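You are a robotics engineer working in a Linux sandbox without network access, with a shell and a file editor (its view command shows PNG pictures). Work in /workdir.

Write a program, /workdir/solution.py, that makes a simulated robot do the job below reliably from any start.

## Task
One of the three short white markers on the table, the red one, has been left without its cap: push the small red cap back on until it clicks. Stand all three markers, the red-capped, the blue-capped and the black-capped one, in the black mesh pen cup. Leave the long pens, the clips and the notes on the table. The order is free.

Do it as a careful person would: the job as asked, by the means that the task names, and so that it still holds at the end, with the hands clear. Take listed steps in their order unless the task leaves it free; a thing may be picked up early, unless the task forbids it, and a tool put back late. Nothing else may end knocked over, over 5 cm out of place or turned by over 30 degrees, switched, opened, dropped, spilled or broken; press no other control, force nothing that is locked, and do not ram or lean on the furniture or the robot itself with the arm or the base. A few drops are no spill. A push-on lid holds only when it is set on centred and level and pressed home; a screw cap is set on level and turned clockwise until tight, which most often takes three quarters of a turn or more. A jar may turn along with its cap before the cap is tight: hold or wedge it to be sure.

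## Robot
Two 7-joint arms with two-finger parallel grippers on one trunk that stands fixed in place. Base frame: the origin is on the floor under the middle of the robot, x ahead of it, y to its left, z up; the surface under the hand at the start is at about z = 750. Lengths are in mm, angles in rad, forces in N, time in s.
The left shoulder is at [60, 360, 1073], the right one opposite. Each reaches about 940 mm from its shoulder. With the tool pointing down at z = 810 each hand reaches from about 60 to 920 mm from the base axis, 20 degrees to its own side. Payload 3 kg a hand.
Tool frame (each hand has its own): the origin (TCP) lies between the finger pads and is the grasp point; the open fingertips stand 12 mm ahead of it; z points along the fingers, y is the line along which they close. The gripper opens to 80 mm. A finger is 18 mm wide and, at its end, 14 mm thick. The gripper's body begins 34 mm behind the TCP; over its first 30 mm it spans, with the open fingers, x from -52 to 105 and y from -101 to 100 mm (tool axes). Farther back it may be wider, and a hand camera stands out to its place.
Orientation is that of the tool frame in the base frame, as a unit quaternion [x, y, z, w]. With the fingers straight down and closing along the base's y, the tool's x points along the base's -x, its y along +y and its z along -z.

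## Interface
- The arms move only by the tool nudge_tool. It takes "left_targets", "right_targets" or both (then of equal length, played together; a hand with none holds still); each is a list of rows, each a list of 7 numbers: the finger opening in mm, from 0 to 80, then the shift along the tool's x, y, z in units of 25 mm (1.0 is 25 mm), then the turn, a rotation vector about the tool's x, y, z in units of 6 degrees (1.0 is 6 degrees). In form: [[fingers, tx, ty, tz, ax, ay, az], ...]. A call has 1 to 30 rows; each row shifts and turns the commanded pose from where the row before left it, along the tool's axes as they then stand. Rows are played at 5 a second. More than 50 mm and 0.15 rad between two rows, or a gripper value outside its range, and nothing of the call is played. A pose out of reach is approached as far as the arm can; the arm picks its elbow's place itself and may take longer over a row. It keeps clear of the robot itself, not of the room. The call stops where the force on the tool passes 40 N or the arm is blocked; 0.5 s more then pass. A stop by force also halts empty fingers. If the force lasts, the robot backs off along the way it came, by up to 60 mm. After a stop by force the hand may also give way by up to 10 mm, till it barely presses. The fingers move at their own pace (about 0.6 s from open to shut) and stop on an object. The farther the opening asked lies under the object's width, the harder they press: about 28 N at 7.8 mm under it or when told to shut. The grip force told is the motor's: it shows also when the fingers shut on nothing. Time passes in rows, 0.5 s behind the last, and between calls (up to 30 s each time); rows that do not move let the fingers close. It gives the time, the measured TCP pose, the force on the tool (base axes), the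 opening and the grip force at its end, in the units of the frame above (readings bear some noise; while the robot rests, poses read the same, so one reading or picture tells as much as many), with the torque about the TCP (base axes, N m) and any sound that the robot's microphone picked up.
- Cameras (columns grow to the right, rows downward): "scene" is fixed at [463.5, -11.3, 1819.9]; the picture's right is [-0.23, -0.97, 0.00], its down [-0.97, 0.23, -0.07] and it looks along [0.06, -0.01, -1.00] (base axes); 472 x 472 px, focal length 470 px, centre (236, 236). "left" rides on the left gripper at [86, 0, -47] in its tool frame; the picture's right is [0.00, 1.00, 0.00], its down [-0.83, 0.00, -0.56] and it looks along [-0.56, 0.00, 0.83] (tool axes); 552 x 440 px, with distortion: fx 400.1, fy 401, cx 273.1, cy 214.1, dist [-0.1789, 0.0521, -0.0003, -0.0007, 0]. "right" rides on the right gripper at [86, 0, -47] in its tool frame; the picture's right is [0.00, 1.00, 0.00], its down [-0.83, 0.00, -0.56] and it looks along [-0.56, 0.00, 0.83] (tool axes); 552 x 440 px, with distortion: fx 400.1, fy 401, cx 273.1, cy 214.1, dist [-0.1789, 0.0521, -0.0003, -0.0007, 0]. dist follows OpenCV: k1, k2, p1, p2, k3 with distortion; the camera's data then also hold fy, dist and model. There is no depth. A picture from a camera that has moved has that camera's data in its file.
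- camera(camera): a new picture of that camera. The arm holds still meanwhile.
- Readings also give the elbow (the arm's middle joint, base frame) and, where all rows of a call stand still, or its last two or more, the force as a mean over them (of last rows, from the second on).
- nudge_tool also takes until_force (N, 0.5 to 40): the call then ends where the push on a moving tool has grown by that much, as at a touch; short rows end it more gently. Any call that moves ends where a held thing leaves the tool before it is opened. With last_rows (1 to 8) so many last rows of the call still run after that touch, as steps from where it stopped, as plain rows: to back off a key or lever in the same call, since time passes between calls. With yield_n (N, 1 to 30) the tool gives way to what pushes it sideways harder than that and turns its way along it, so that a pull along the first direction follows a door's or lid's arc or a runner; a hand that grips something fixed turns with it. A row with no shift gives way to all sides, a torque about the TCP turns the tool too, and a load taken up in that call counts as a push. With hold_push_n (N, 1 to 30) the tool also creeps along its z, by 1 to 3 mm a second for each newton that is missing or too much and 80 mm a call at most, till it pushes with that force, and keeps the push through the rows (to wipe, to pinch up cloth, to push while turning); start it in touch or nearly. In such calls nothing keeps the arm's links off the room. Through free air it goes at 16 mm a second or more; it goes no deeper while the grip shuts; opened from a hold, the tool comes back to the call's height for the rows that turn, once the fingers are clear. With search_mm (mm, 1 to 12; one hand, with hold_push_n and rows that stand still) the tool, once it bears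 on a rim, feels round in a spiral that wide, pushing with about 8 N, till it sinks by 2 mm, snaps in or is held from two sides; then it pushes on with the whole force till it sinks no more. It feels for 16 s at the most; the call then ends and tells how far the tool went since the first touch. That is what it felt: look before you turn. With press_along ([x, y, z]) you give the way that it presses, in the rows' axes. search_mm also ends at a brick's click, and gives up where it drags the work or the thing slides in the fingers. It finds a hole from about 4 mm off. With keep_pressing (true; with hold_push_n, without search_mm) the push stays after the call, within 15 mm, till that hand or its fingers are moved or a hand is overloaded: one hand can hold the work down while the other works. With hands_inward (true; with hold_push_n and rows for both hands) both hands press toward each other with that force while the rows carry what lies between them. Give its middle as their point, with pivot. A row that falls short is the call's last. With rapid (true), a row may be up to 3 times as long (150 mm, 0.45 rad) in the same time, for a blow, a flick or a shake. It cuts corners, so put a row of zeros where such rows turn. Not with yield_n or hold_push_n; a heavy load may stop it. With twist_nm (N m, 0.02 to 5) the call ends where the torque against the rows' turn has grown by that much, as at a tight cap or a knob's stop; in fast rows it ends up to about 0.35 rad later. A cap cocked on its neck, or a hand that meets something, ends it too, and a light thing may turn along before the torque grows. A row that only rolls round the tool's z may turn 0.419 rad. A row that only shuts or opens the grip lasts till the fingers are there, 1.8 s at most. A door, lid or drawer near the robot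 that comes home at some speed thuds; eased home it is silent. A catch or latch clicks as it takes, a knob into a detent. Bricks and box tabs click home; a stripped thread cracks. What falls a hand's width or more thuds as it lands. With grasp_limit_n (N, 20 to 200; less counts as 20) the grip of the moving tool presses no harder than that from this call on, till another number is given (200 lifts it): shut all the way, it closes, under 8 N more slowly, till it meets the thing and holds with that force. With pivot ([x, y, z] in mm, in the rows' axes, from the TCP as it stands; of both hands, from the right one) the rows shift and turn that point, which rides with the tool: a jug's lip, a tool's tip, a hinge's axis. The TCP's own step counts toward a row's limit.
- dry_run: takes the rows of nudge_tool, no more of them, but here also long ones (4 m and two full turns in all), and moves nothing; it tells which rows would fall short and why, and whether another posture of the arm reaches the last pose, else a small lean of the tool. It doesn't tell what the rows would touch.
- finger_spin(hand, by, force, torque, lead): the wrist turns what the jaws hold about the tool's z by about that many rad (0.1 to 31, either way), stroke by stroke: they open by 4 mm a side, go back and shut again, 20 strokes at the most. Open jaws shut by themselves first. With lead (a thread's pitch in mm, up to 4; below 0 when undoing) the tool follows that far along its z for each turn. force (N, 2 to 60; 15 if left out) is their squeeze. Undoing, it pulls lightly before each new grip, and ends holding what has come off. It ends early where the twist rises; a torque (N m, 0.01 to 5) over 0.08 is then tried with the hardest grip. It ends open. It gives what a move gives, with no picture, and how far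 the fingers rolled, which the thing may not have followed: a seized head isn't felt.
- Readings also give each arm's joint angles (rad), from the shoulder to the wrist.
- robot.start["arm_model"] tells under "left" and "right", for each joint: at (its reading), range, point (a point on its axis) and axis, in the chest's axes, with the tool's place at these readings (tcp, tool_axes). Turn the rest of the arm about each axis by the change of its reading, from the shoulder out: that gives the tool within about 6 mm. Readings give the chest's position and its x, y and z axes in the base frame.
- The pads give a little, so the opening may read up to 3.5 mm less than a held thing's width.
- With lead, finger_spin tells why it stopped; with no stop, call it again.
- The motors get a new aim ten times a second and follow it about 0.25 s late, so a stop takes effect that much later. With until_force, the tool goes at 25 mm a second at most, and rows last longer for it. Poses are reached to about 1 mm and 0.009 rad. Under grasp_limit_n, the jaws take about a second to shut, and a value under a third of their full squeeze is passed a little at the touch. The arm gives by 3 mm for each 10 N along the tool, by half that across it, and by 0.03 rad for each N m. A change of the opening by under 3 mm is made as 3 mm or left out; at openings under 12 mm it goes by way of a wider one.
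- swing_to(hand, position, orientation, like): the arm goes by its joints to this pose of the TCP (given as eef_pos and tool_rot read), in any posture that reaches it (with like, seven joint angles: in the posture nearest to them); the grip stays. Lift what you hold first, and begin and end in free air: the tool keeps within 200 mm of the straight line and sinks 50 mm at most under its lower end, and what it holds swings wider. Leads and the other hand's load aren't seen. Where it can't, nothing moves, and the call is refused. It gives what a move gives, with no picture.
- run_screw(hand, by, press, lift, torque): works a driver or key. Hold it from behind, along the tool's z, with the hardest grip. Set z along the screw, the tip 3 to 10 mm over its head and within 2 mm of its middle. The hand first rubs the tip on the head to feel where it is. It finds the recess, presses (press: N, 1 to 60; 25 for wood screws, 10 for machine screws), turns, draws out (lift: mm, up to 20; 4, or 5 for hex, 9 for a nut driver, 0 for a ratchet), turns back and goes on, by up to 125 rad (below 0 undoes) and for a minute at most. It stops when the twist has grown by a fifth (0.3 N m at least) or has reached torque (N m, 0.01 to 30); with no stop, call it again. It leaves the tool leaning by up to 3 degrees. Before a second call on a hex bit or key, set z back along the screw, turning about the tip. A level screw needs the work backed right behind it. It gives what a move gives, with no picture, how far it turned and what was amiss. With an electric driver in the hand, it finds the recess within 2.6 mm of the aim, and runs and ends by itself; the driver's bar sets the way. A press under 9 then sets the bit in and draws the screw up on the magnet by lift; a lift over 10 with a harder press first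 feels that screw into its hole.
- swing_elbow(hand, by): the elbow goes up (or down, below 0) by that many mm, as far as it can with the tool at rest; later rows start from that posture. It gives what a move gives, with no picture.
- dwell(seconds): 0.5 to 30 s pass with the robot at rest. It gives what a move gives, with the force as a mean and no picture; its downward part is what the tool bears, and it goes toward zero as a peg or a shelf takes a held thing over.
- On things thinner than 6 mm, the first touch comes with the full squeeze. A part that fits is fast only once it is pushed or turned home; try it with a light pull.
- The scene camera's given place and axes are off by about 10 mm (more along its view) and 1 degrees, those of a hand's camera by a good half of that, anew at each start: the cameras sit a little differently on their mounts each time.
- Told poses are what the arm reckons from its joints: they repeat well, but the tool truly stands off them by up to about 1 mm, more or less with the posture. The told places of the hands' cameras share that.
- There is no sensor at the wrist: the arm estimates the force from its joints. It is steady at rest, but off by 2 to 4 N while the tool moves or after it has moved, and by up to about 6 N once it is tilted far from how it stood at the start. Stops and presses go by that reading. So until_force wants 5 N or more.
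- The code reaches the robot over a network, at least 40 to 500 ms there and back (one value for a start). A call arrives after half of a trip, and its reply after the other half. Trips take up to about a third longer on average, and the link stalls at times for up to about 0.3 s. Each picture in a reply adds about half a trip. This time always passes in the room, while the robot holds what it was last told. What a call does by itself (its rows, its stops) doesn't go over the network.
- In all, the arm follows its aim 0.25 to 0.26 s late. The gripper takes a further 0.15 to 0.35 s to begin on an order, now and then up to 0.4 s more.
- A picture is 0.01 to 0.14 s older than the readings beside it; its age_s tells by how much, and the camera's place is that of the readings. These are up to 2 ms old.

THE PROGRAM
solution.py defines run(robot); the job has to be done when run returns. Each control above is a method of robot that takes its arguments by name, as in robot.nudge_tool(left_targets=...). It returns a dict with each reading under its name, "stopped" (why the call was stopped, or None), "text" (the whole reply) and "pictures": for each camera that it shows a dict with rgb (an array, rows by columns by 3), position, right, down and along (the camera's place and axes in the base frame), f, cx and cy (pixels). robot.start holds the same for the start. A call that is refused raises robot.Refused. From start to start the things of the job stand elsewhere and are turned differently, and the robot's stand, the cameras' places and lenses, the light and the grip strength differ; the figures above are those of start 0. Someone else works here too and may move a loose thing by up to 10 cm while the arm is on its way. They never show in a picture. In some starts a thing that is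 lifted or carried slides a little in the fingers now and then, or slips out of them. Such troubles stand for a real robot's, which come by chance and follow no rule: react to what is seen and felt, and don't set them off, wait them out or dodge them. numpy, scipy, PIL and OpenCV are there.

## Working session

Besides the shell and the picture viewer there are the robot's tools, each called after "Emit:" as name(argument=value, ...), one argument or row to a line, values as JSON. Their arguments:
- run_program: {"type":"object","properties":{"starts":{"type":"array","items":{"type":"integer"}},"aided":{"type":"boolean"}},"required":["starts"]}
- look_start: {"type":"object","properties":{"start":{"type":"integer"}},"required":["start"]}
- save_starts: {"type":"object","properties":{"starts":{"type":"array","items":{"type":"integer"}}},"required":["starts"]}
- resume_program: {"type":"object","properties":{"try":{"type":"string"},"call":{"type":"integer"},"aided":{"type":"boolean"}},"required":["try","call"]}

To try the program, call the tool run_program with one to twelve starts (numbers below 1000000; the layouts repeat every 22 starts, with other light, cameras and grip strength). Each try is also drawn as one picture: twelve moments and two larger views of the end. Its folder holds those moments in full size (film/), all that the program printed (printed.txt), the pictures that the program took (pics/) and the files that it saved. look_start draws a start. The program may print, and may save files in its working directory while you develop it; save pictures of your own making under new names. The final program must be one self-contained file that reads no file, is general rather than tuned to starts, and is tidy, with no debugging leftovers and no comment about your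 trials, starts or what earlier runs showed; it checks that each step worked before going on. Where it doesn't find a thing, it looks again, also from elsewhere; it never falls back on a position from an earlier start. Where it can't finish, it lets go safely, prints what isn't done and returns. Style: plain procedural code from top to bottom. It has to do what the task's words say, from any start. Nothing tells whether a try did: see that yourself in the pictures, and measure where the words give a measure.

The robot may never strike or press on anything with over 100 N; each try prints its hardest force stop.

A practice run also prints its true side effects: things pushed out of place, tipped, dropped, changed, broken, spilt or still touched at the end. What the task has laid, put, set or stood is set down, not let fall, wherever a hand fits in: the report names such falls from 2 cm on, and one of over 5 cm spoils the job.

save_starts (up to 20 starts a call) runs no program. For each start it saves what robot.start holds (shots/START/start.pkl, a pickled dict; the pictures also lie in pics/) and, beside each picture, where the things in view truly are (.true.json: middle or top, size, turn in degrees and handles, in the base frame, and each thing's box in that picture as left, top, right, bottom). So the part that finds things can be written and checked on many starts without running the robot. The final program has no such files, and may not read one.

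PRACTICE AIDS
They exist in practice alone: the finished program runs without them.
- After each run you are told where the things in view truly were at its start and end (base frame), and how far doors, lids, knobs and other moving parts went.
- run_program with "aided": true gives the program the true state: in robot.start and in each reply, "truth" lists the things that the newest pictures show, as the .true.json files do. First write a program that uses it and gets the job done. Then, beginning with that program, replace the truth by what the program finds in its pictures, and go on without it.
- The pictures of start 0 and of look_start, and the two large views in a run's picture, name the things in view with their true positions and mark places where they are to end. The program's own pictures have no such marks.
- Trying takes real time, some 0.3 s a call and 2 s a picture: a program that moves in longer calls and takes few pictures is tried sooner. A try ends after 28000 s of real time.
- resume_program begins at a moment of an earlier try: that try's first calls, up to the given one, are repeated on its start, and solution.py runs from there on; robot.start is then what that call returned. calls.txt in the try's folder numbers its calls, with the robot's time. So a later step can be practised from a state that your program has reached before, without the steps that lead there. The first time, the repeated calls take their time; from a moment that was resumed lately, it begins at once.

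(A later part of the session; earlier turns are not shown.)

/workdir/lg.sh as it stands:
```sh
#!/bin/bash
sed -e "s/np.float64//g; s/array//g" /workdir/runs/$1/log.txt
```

```bash
cd /workdir && ./lg.sh 015_start77 | awk '/injected drop/,0' | grep -v "park<\|set_fingers<clear\|^    cup \|over cup\|rim \[\|hover_over\|^    spot\|^    fits\|in cup\|view_place\|search_marker\|scene markers" | sed -E "s/\('(blue|black|pen cup)', \[[^]]*\], [-0-9.]+, [0-9]+\),? ?//g; s/\('cap', \[8[0-9]+, [^]]*\], [-0-9.]+, [0-9]+\),? ?//g" | cut -c1-215 | head -120
```

```text
    ### injected drop ('right', 'move<meet<push_cap_on', 1, 0.95)
259.7 meet<push_cap_on r [507.4 -47.  851.2] e [-0.2  0.4  0.2] 0.1 F [-0.5, -2.3, 1.5] w [(9.9, 32.6), (21.9, 0.1)] q7 0.705  
261.0 meet<push_cap_on r [507.4 -47.  851.2] e [0. 0. 0.] 0.0 F [-0.4, -2.3, 1.6] w [(9.9, 32.4), (0.0, 24.9)] q7 0.705  
    !!! setback the held thing left the tool (injected)
265.2 clear_hands<recover l [471.8 129.7 971.1] e [0.1 0.3 0.3] 0.1 F [0.4, -1.7, -0.5] w [(9.9, 31.7), (26.0, 0.1)] q7 -0.55  
268.2 clear_hands<recover r [ 508.3 -266.8  871.7] e [ 0.8 -0.3  0.7] 0.2 F [-0.7, -0.4, -0.3] w [(9.9, 32.2), (26.0, 0.1)] q7 0.644  
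275.6 put_down<clear_hands l [490.  159.8 891.4] e [  0.2  -0.3 104.5] 0.8 F [-0.6, -0.3, 1.5] w [(0.0, 23.6), (26.0, 0.0)] q7 -0.642 thud stopped in row 12 (left hand): the held thing left the tool; the commanded 
  shot 24 scene survey [('red', [493, 17, 755], 17.0, 90), ('cap', [425, 134, 763], -105.0, 180)]
    === attempt red {'black': 1, 'blue': 1, 'red': 2} {'blue', 'black'}
    markers [('red', False, ([505.2, -26.2, 755. ]), (106.2), 0.66, True)]
  shot 27 left search_cap [('red', [493, 17, 755], 17.0, 90), ('cap', [425, 134, 763], -105.0, 180)]
    cap {'middle': ([424.3, 133.3, 763. ]), 'mouth': ([-0., -0., -1.]), 'error': (0.7418962750086884)}
  shot 28 left search_cap [('red', [493, 17, 755], 17.0, 90), ('cap', [425, 134, 763], -105.0, 180)]
    cap {'middle': ([423.8, 133.4, 763. ]), 'mouth': ([-0., -0., -1.]), 'error': (0.690109593208937)}
313.9 pick_up_marker r [498.9  -1.3 885.2] e [ 1.  -0.3  0.2] 0.2 F [-0.3, -0.1, -0.3] w [(26.0, 0.1), (26.0, 0.0)] q7 1.129  
  shot 29 right pick_up_marker [('red', [493, 17, 755], 17.0, 90), ('cap', [425, 134, 763], -105.0, 180)]
    markers [('red', False, ([507.6, -26. , 755. ]), (106.8), 0.81, True)]
315.1 close_on<pick_up_marker r [499.8  -1.5 885.1] e [-0.2 -0.6 -0.4] 0.2 F [-1.9, 0.0, 0.4] w [(26.0, 0.1), (26.0, 0.1)] q7 1.121  
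320.6 feel<close_on r [500.1  -2.4 768.7] e [ 0.1 -1.5  0.1] 0.0 F [-0.5, 0.2, 0.8] w [(26.0, 0.1), (26.0, 0.1)] q7 0.951  
322.5 feel<close_on r [499.6  -1.6 764.5] e [-0.5  0.8  9.8] 0.1 F [0.3, -0.5, 0.5] w [(26.0, 0.1), (26.0, 0.1)] q7 0.946  stopped in row 6 (right hand): the force on the tool changed by as much as 
323.8 set_fingers<close_on r [499.6  -1.6 764.5] e [0. 0. 0.] 0.1 F [0.3, -0.5, 0.4] w [(26.0, 0.0), (8.9, 31.8)] q7 0.946  
    held {'grip': ([ 0.2,  0. , 10.1]), 'direction': ([1. , 0. , 0.3]), 'ahead': 62.0, 'pitch': 18.0}
325.0 close_on<pick_up_marker r [499.5  -1.7 794.3] e [-0.1 -0.1 -0.2] 0.1 F [-0.1, 0.7, -0.8] w [(26.0, 0.0), (8.9, 32.3)] q7 0.984  
328.1  r [ 470.3 -331.6  884.6] e [ 0.3 -1.6 -0.4] 0.2 F [0.1, 1.1, -1.5] w [(26.0, 0.1), (8.9, 31.7)] q7 0.588  
330.7 pick_up_cap l [423.5 132.8 884.4] e [-0.3 -0.6 -0.6] 0.5 F [0.8, 1.5, 0.3] w [(34.0, 0.1), (8.9, 32.0)] q7 -0.787  
  shot 30 left pick_up_cap [('red', [465, -311, 875], 16.0, 88), ('cap', [425, 134, 763], -105.0, 180)]
    cap {'middle': ([423.9, 133.2, 763. ]), 'mouth': ([-0., -0., -1.]), 'error': (0.46316954881006916)}
332.4 pick_up_cap l [424.2 133.3 810.2] e [0.3 0.1 0.2] 0.5 F [-0.6, 0.1, 1.2] w [(34.0, 0.0), (8.7, 31.9)] q7 -1.075  
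  shot 31 left pick_up_cap [('red', [465, -311, 875], 16.0, 88), ('cap', [425, 134, 763], -105.0, 180)]
    cap {'middle': ([424.3, 133.9, 763. ]), 'mouth': ([-0., -0., -1.]), 'error': (0.6632140893057694)}
334.0 close_on<pick_up_cap l [424.1 133.5 810.2] e [-0.2 -0.4 -0.1] 0.4 F [-0.6, 0.3, 1.2] w [(26.0, 0.1), (8.7, 31.2)] q7 -1.073  
336.2 feel<close_on l [424.7 132.8 770.5] e [ 0.4 -1.1 -0.5] 0.0 F [1.4, -0.1, 0.9] w [(26.0, 0.1), (8.7, 31.3)] q7 -1.185  
337.5 set_fingers<close_on l [424.7 132.7 770.6] e [ 0.  -0.1  0.1] 0.5 F [1.3, 0.1, 0.6] w [(9.7, 32.1), (8.7, 31.8)] q7 -1.192  
    held {'grip': ([ 1.3, -0. , -0.4]), 'direction': ([-0.,  0.,  1.]), 'ahead': 21.0, 'pitch': 0.0}
338.7 close_on<pick_up_cap l [424.5 133.5 800.8] e [-0.2  0.8  0.2] 0.0 F [1.9, -2.3, 1.2] w [(9.7, 32.3), (8.7, 32.2)] q7 -1.103  
343.6 meet<push_cap_on l [482.7  87.8 935.6] e [-0.2  0.3  0.4] 0.5 F [-1.1, -2.2, -2.2] w [(9.7, 32.0), (8.7, 31.8)] q7 -0.642  
345.0 meet<push_cap_on r [ 507.5 -207.7  888.6] e [ 0.2  1.1 -0.8] 0.1 F [-1.5, -1.3, -1.6] w [(9.7, 32.1), (8.7, 32.0)] q7 0.808  
348.2 meet<push_cap_on r [506.9  -9.2 849.1] e [-0.4 -0.4 -0.3] 0.4 F [-0.8, -2.4, -0.3] w [(9.7, 31.7), (8.7, 31.9)] q7 0.562  
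349.1 meet<push_cap_on l [482.4  87.6 935.1] e [-0.5  0.1 -0.1] 0.4 F [-2.1, -2.5, -0.8] w [(9.7, 32.0), (8.7, 32.3)] q7 -0.628  
351.3 feel<meet l [489.8  63.1 909.8] e [ 0.5 -0.5 -0.7] 0.5 F [-0.9, -0.7, -1.7] w [(9.7, 32.2), (8.7, 31.8)] q7 -0.681  
  shot 32 right line_up_cap<push_cap_on [('red', [501, 11, 857], 50.0, 44), ('cap', [491, 57, 905], -5.0, 136)]
  shot 33 left line_up_cap<push_cap_on [('red', [501, 11, 857], 50.0, 44), ('cap', [491, 57, 905], -5.0, 136)]
    line up [-1.2 -1.7 -0.7] [-3.2 -0.1] [10.2  1.8]
352.6 line_up_cap<push_cap_on l [488.   61.7 909.8] e [-0.6 -0.2  0.2] 0.2 F [0.6, -0.3, -1.7] w [(9.7, 32.7), (8.7, 32.1)] q7 -0.681  
  shot 34 right line_up_cap<push_cap_on [('red', [501, 11, 857], 50.0, 44), ('cap', [489, 56, 905], -5.0, 136)]
  shot 35 left line_up_cap<push_cap_on [('red', [501, 11, 857], 50.0, 44), ('cap', [489, 56, 905], -5.0, 136)]
    line up [-0.5  0.3  0.2] [-3.2 -0.5] [ 9.5 -0.2]
355.8 feel<push_cap_on l [491.4  53.5 901.2] e [-1.   7.   6.6] 0.2 F [1.0, 0.7, -1.1] w [(9.7, 32.0), (8.7, 32.1)] q7 -0.695  stopped in row 10 (left hand): the force on the tool changed by as much as 
357.0 push_cap_on l [487.4  62.  910.3] e [-0.8  0.  -0.1] 0.2 F [0.1, 0.7, -1.6] w [(9.7, 31.8), (8.7, 31.7)] q7 -0.681  
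  shot 36 right line_up_cap<push_cap_on [('red', [502, 8, 854], 50.0, 44), ('cap', [488, 56, 905], -5.0, 136)]
  shot 37 left line_up_cap<push_cap_on [('red', [502, 8, 854], 50.0, 44), ('cap', [488, 56, 905], -5.0, 136)]
    line up [-5.   1.5  0.3] [-3.8 -0.3] [14.  -1.4]
358.6 line_up_cap<push_cap_on l [489.5  59.4 906.6] e [-0.3 -0.2 -0.2] 0.2 F [-0.5, 1.9, -1.3] w [(9.7, 32.2), (8.7, 31.8)] q7 -0.688  
  shot 38 right line_up_cap<push_cap_on [('red', [502, 8, 854], 50.0, 44), ('cap', [490, 53, 902], -5.0, 136)]
  shot 39 left line_up_cap<push_cap_on [('red', [502, 8, 854], 50.0, 44), ('cap', [490, 54, 902], -5.0, 136)]
    line up [ 0.   0.2 -0.2] [-3.2 -0.1] [ 9.  -0.1]
361.4 feel<push_cap_on l [491.8  52.3 898.4] e [-1.6  7.6  6.9] 0.2 F [0.4, -0.6, -1.2] w [(9.7, 32.0), (8.7, 31.9)] q7 -0.7  stopped in row 8 (left hand): the force on the tool changed by as much as w
362.7 push_cap_on l [489.4  60.  906.9] e [-0.   0.   0.1] 0.5 F [-1.7, -1.3, -2.4] w [(9.7, 31.8), (8.7, 32.2)] q7 -0.689  
  shot 40 right line_up_cap<push_cap_on [('red', [503, 6, 852], 49.0, 45), ('cap', [491, 54, 902], -5.0, 136)]
  shot 41 left line_up_cap<push_cap_on [('red', [503, 6, 852], 49.0, 45), ('cap', [491, 54, 902], -5.0, 136)]
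    line up [-3.8  0.2  0.5] [-3.2 -0.1] [12.8 -0.1]
365.9 feel<push_cap_on l [492.3  50.1 896.8] e [-2.2  7.8  7.2] 0.1 F [0.1, 0.2, -1.2] w [(9.7, 31.9), (8.7, 32.0)] q7 -0.703  stopped in row 10 (left hand): the force on the tool changed by as much as 
367.1 push_cap_on l [489.9  60.8 908. ] e [0.1 0.4 0.7] 0.1 F [-0.3, -1.0, -0.9] w [(9.7, 32.3), (8.7, 32.0)] q7 -0.686  
    !!! setback the cap did not click
370.0 clear_hands<recover l [479.8  97.6 949.1] e [-0.7 -0.7 -0.2] 0.0 F [0.8, -0.7, -1.7] w [(9.7, 32.1), (8.7, 31.9)] q7 -0.572  
373.1 clear_hands<recover r [ 508.6 -236.4  864.2] e [-0.3 -0.2  0.5] 0.0 F [-0.1, 0.5, -1.1] w [(9.7, 32.2), (8.7, 32.0)] q7 0.361  
376.7 put_down<clear_hands l [489.7 164.1 781.7] e [-0.7 -0.1 -0.5] 0.4 F [-0.8, 0.3, 0.2] w [(9.7, 31.2), (8.7, 32.0)] q7 0.543  
379.9 feel<put_down l [490.3 164.  768.1] e [ 0.6 -0.1 12.4] 0.1 F [-1.9, 0.9, -1.2] w [(9.7, 31.9), (8.7, 32.3)] q7 0.517  stopped in row 12 (left hand): the force on the tool changed by as much as 
381.1 set_fingers<put_down l [490.3 163.9 768.1] e [ 0.  -0.1  0. ] 0.0 F [-1.9, 0.9, -1.2] w [(25.6, 0.2), (8.7, 31.8)] q7 0.517  
391.6 put_down<clear_hands r [ 469.  -150.   778.4] e [-0.4  0.1  0.4] 0.2 F [-0.8, 0.9, -0.8] w [(25.6, 0.0), (8.7, 32.2)] q7 -0.494  
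394.3 feel<put_down r [ 468.9 -150.1  766.3] e [-0.1 -0.1 13.9] 0.0 F [-2.3, 0.7, 0.6] w [(25.6, 0.0), (8.7, 31.7)] q7 -0.508  stopped in row 10 (right hand): the force on the tool changed by as much as
395.5 set_fingers<put_down r [ 468.9 -150.1  766.3] e [0. 0. 0.] 0.0 F [-2.4, 0.6, 0.6] w [(25.6, 0.1), (25.8, 0.1)] q7 -0.508  
  shot 42 scene survey [('red', [451, -160, 755], 117.0, 90), ('cap', [489, 179, 755], 0.0, 90)]
    === attempt red {'black': 1, 'blue': 1, 'red': 3} {'blue', 'black'}
    markers [('red', False, ([ 491.4, -138.2,  755. ]), (-152.6), 0.69, True)]
  shot 45 left search_cap [('red', [451, -160, 755], 117.0, 90), ('cap', [489, 179, 755], 0.0, 90)]
    cap {'middle': ([485.8, 178.9, 755.5]), 'mouth': ([-0.,  1.,  0.]), 'error': (0.3583218937689534)}
  shot 46 left search_cap [('red', [451, -160, 755], 117.0, 90), ('cap', [489, 179, 755], 0.0, 90)]
    cap {'middle': ([486.8, 179.5, 755.5]), 'mouth': ([-0.,  1.,  0.]), 'error': (0.5127621539582126)}
427.9 pick_up_marker r [ 467.7 -150.4  885.9] e [-0.4 -0.1  0.9] 0.0 F [-0.9, 0.6, 0.2] w [(25.6, 0.0), (25.8, 0.1)] q7 -0.346  
  shot 47 right pick_up_marker [('red', [451, -160, 755], 117.0, 90), ]
    markers [('red', False, ([ 491.2, -138.6,  755. ]), (-153.0), 0.63, True)]
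429.2 close_on<pick_up_marker r [ 468.6 -150.8  885.8] e [ 0.8 -0.3 -0.1] 0.4 F [-2.2, 2.1, 0.0] w [(25.6, 0.0), (25.8, 0.0)] q7 -0.347  
434.6 feel<close_on r [ 468.4 -150.9  767.4] e [ 0.6 -0.4 -1.2] 0.4 F [-1.4, 0.4, 1.4] w [(25.6, 0.1), (25.8, 0.0)] q7 -0.496  
436.3 feel<close_on r [ 468.4 -150.6  764.6] e [ 0.   0.3 11.2] 0.1 F [0.0, -0.4, -0.3] w [(25.6, 0.2), (25.8, 0.0)] q7 -0.499  stopped in row 5 (right hand): the force on the tool changed by as much as 
437.5 set_fingers<close_on r [ 468.4 -150.5  764.6] e [0.  0.1 0. ] 0.0 F [0.0, -0.5, 0.0] w [(25.6, 0.1), (8.9, 32.4)] q7 -0.499  
    held {'grip': ([ 0.1,  0. , 10.1]), 'direction': ([ 1. , -0. ,  0.3]), 'ahead': 62.0, 'pitch': 18.0}
438.8 close_on<pick_up_marker r [ 467.5 -151.   794.9] e [-0.9 -0.5  0.3] 0.1 F [-0.5, 0.8, -2.6] w [(25.6, 0.0), (8.9, 31.9)] q7 -0.469  
443.4  r [ 471.1 -329.4  885.2] e [1.1 0.6 0.2] 0.5 F [-0.1, 0.5, 0.0] w [(25.6, 0.1), (8.9, 32.1)] q7 0.585  
446.9 pick_up_cap l [487.1 174.5 885. ] e [ 0.2 -0.3  0. ] 0.3 F [-0.8, -0.3, 1.0] w [(33.6, 0.0), (8.9, 32.2)] q7 -0.826  
  shot 48 left pick_up_cap [('red', [466, -311, 875], 17.0, 88), ('cap', [489, 179, 755], 0.0, 90)]
    cap {'middle': ([487.6, 179.8, 755.5]), 'mouth': ([-0.,  1.,  0.]), 'error': (0.23674458372551072)}
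448.4 pick_up_cap l [487.6 174.4 810.1] e [-0.1 -0.6  0.1] 0.3 F [0.1, 0.0, 0.7] w [(33.6, 0.1), (8.9, 32.4)] q7 -0.836  
  shot 49 left pick_up_cap [('red', [466, -311, 875], 17.0, 88), ('cap', [489, 179, 755], 0.0, 90)]
    cap {'middle': ([487.7, 180. , 755.5]), 'mouth': ([-0.,  1.,  0.]), 'error': (0.19696103030417816)}
450.0 close_on<pick_up_cap l [487.8 174.4 810.2] e [ 0.  -0.8 -0.2] 0.3 F [-0.1, -0.5, 1.5] w [(25.6, 0.0), (8.9, 31.9)] q7 -0.841  
452.4 feel<close_on l [488.3 175.8 769.4] e [0.5 0.6 0.3] 0.2 F [-1.4, 0.3, 1.5] w [(25.6, 0.1), (8.9, 32.3)] q7 -0.838  
454.2 feel<close_on l [488.6 175.5 764.7] e [ 0.3 -0.3  9.3] 0.0 F [-0.9, -0.1, 1.4] w [(25.6, 0.0), (8.9, 31.9)] q7 -0.836  stopped in row 6 (left hand): the force on the tool changed by as much as w
455.5 set_fingers<close_on l [488.7 175.4 764.7] e [ 0.1 -0.1  0. ] 0.0 F [-0.8, -0.1, 1.4] w [(9.9, 32.0), (8.9, 32.1)] q7 -0.836  
    held {'grip': ([-0.4, -0. ,  9.5]), 'direction': ([ 1. , -0. ,  0.3]), 'ahead': 15.0, 'pitch': 18.0}
456.7 close_on<pick_up_cap l [488.  175.6 794.3] e [-0.7  0.2 -0.4] 0.0 F [1.5, -0.7, 1.2] w [(9.9, 31.3), (8.9, 32.4)] q7 -0.836  
458.7 meet<push_cap_on l [490.9 151.7 906.4] e [-10.7 105.4 -94.6] 96.6 F [0.0, -0.2, 0.2] w [(0.0, 24.8), (8.9, 32.0)] q7 -1.381 thud stopped in row 7 (left hand): the held thing left the tool; the commanded p
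    !!! setback stopped in row 7 (left hand): the held thing left the tool; the commanded pose is now the measured one
469.6 put_down<clear_hands r [ 478.8 -246.   777.5] e [-0.2  0.3 -0.5] 0.2 F [-1.6, 0.2, 0.2] w [(26.0, 0.0), (8.9, 31.9)] q7 -0.511  
472.3 feel<put_down r [ 479.  -246.   765.6] e [ 0.2  0.  14.1] 0.1 F [-1.8, -0.8, -0.8] w [(26.0, 0.1), (8.9, 32.0)] q7 -0.527  stopped in row 10 (right hand): the force on the tool changed by as much as
473.5 set_fingers<put_down r [ 478.8 -246.4  765.6] e [-0.2 -0.4  0. ] 0.0 F [-0.8, 0.2, -1.0] w [(26.0, 0.1), (25.8, 0.0)] q7 -0.527  
  shot 50 scene survey [('red', [460, -252, 755], 105.0, 90), ]
    === attempt red {'black': 1, 'blue': 1, 'red': 4} {'blue', 'black'}
    markers [('red', False, ([ 504. , -239.6,  755. ]), (-164.9), 0.55, True)]
  shot 53 left search_cap [('red', [460, -252, 755], 105.0, 90), ('cap', [429, 20, 755], -94.0, 90)]
    cap {'middle': ([426.1,  21.6, 755.5]), 'mouth': ([-1. ,  0.1,  0. ]), 'error': (0.3830027145782993)}
  shot 54 left search_cap [('red', [460, -252, 755], 105.0, 90), ('cap', [429, 20, 755], -94.0, 90)]
    cap {'middle': ([427.3,  21.8, 755.5]), 'mouth': ([-1. ,  0.1,  0. ]), 'error': (0.44088766377569594)}
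505.5 pick_up_marker r [ 479.3 -246.8  885.1] e [ 0.6 -0.4  0.1] 0.3 F [-1.2, 1.2, -1.7] w [(26.0, 0.1), (25.8, 0.1)] q7 -0.342  
  shot 55 right pick_up_marker [('red', [460, -252, 755], 105.0, 90), ]
    markers [('red', False, ([ 503.7, -240. ,  755. ]), (-165.0), 0.58, True)]
507.5 close_on<pick_up_marker r [ 479.4 -246.7  885.2] e [ 1.1  0.1 -0.1] 0.2 F [-1.3, 0.7, -1.1] w [(26.0, 0.1), (25.8, 0.0)] q7 -0.337  
512.9 feel<close_on r [ 478.5 -246.1  769.1] e [0.2 0.7 0.5] 0.0 F [-0.5, 1.1, 0.1] w [(26.0, 0.1), (25.8, 0.2)] q7 -0.52  
514.7 feel<close_on r [ 478.7 -245.9  764.6] e [0.2 0.2 9.5] 0.1 F [-1.4, 0.2, -0.5] w [(26.0, 0.0), (25.8, 0.1)] q7 -0.517  stopped in row 6 (right hand): the force on the tool changed by as much as 
516.0 set_fingers<close_on r [ 478.7 -245.9  764.6] e [0. 0. 0.] 0.1 F [-1.2, 0.3, -0.6] w [(26.0, 0.1), (8.9, 31.5)] q7 -0.517  
```

```bash
cd /workdir && cat build.sh && wc -l p_*.py && cat p_motion.py
```

```text
#!/bin/bash
# build.sh dev | fault | final
cd /workdir
P="p_motion.py p_camera.py p_marker.py p_cap.py p_flow.py"
if [ "$1" = final ]; then cat $P | grep -v DEBUG > solution.py
elif [ "$1" = fault ]; then cat $P p_debug.py p_fault.py > solution.py
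else cat $P p_debug.py > solution.py; fi
python3 -m py_compile solution.py && wc -l solution.py
  145 p_camera.py
  164 p_cap.py
   29 p_debug.py
   22 p_fault.py
  458 p_flow.py
  117 p_marker.py
  169 p_motion.py
 1104 total
import cv2
import numpy as np
from scipy.ndimage import gaussian_filter1d
from scipy.optimize import least_squares
from scipy.spatial.transform import Rotation as Rot

HANDS = ('left', 'right')
SIDE = {'left': 1.0, 'right': -1.0}
UP = np.array([0.0, 0.0, 1.0])
TOOL_DOWN = np.diag([-1.0, 1.0, -1.0])
FINGERTIP = 12.0
PAD_FACE, PAD_THICKNESS, PAD_REAR, PAD_FRONT = 8.75, 9.5, -5.7, 10.7
ARM_REACH, WRIST_RANGE = 715.0, 160.0
TABLE = 750.0
TRAVEL_HEIGHT = TABLE + 135.0


def require(condition, problem):
    if not condition:
        raise RuntimeError(problem)


# ---------------------------------------------------------------- geometry

def unit(v):
    return np.asarray(v, float) / np.linalg.norm(v)


def turned(axis, degrees):
    return Rot.from_rotvec(unit(axis) * np.radians(degrees)).as_matrix()


def heading(v):
    return np.degrees(np.arctan2(v[1], v[0]))


def level(degrees):
    return np.array([np.cos(np.radians(degrees)), np.sin(np.radians(degrees)), 0.0])


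def wrapped(degrees):
    return (degrees + 180.0) % 360.0 - 180.0


def rotation_between(a, b):
    """The smallest rotation that takes direction a to direction b, as a rotation vector."""
    axis = np.cross(a, b)
    size = np.linalg.norm(axis)
    return axis / max(size, 1e-9) * np.arctan2(size, np.dot(a, b))


def downward(yaw, pitch=0.0):
    """Tool pointing down, turned by yaw; a positive pitch points the fingers toward the camera's side."""
    return turned(UP, yaw) @ TOOL_DOWN @ turned([0, 1, 0], pitch)


def shoulder(hand):
    return np.array([60.0, 360.0 * SIDE[hand], 1073.0])


def easy_yaw(hand, place):
    """The yaw at which the last joint is in the middle of its range."""
    return heading(place - shoulder(hand)) - 45.0 * SIDE[hand]


def stretch(hand, place, axes):
    """How far the wrist is from the shoulder in this pose."""
    outward = level(heading(place - shoulder(hand)))
    return np.linalg.norm(place - 207.0 * axes[:, 2] - 88.0 * outward - shoulder(hand))


def lean_and_yaw(hand, place, axes):
    """Splits an orientation into a lean from straight down and a yaw within the wrist's range."""
    lean = rotation_between(-UP, axes[:, 2])
    upright = Rot.from_rotvec(-lean).as_matrix() @ axes
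    middle = easy_yaw(hand, place)
    return lean, middle + wrapped(heading(-upright[:, 0]) - middle)


# ---------------------------------------------------------------- moving

def told_pose(reading, hand):
    return np.array(reading[hand + '_eef_pos'], float), Rot.from_quat(reading[hand + '_tool_rot']).as_matrix()


def path_to(hand, start, goal, step):
    """Poses from start to goal, close enough together to be rows."""
    (p0, r0), (p1, r1) = start, goal
    (lean0, yaw0), (lean1, yaw1) = lean_and_yaw(hand, p0, r0), lean_and_yaw(hand, p1, r1)
    turn = np.linalg.norm(lean1 - lean0) + abs(np.radians(yaw1 - yaw0))
    count = int(np.ceil(max(np.linalg.norm(p1 - p0) / step, turn / 0.135, 1.0)))
    return [(p0 + (p1 - p0) * f,
             Rot.from_rotvec(lean0 + (lean1 - lean0) * f).as_matrix() @ downward(yaw0 + (yaw1 - yaw0) * f))
            for f in np.arange(1, count + 1) / count]


def rows_for(start, poses, opening):
    rows = []
    for (p0, r0), (p1, r1) in zip([start] + poses, poses):
        turn = Rot.from_matrix(r0.T @ r1).as_rotvec() / np.radians(6.0)
        rows.append([float(v) for v in (opening, *(r0.T @ (p1 - p0) / 25.0), *turn)])
    return rows


def play(state, hand, goals, step=40.0, **options):
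    """Takes a hand through the given poses. Gives the reason if it was stopped on the way."""
    poses = [pose for start, goal in zip([state['pose'][hand], *goals], goals)
             for pose in path_to(hand, start, goal, step)]
    for first in range(0, len(poses), 27):
        part = path_to(hand, state['pose'][hand], poses[first], 48.0) + poses[first + 1:first + 27]
        require(len(part) <= 30, f'the {hand} arm fell short')
        rows = rows_for(state['pose'][hand], part, state['opening'][hand])
        reading = state['reading'] = state['robot'].nudge_tool(**{hand + '_targets': rows}, **options)
        state['heard'] += str(reading.get('heard') or '')
        state['pose'] = {each: told_pose(reading, each) for each in HANDS}
        DEBUG_MOVE(state, hand, part[-1])
        if reading['stopped']:
            return reading['stopped']
    return None


def is_at(state, hand, goal):
    place, axes = state['pose'][hand]
    return np.linalg.norm(place - goal[0]) < 8.0 and Rot.from_matrix(axes.T @ goal[1]).magnitude() < 0.07


def move(state, hand, *goals, step=40.0):
    stopped = play(state, hand, goals, step)
    require(not stopped, stopped)
    require(is_at(state, hand, goals[-1]), f'the {hand} arm fell short')


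def shift(state, hand, by, step=40.0):
    place, axes = state['pose'][hand]
    move(state, hand, (place + by, axes), step=step)


def feel(state, hand, by, step, force):
    """Shifts a hand until it touches something. Tells whether it did."""
    place, axes = state['pose'][hand]
    stopped = play(state, hand, [(place + by, axes)], step, until_force=force)
    check_holds(state)
    return bool(stopped)


def travel(state, hand, goal, height=TRAVEL_HEIGHT):
    """Rises above everything on the table, crosses over and comes down on the goal."""
    goals = [(np.r_[place[:2], height], axes) for place, axes in (state['pose'][hand], goal) if place[2] < height - 5.0]
    if not is_at(state, hand, goal):
        move(state, hand, *goals, goal)


def park(state, hand):
    travel(state, hand, (np.array([400.0, 430.0 * SIDE[hand], 1000.0]), downward(0.0)))


def set_fingers(state, hand, opening):
    state['opening'][hand] = opening
    play(state, hand, [state['pose'][hand]])


def grips(state, hand):
    """Whether the fingers are shut on something as thick as a marker or its cap."""
    return state['opening'][hand] == 0.0 and 5.0 < state['reading'][hand + '_grip_width'] < 13.0


def check_holds(state):
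    for hand in state['held']:
        require(grips(state, hand), f'the {hand} hand has lost its hold')
```

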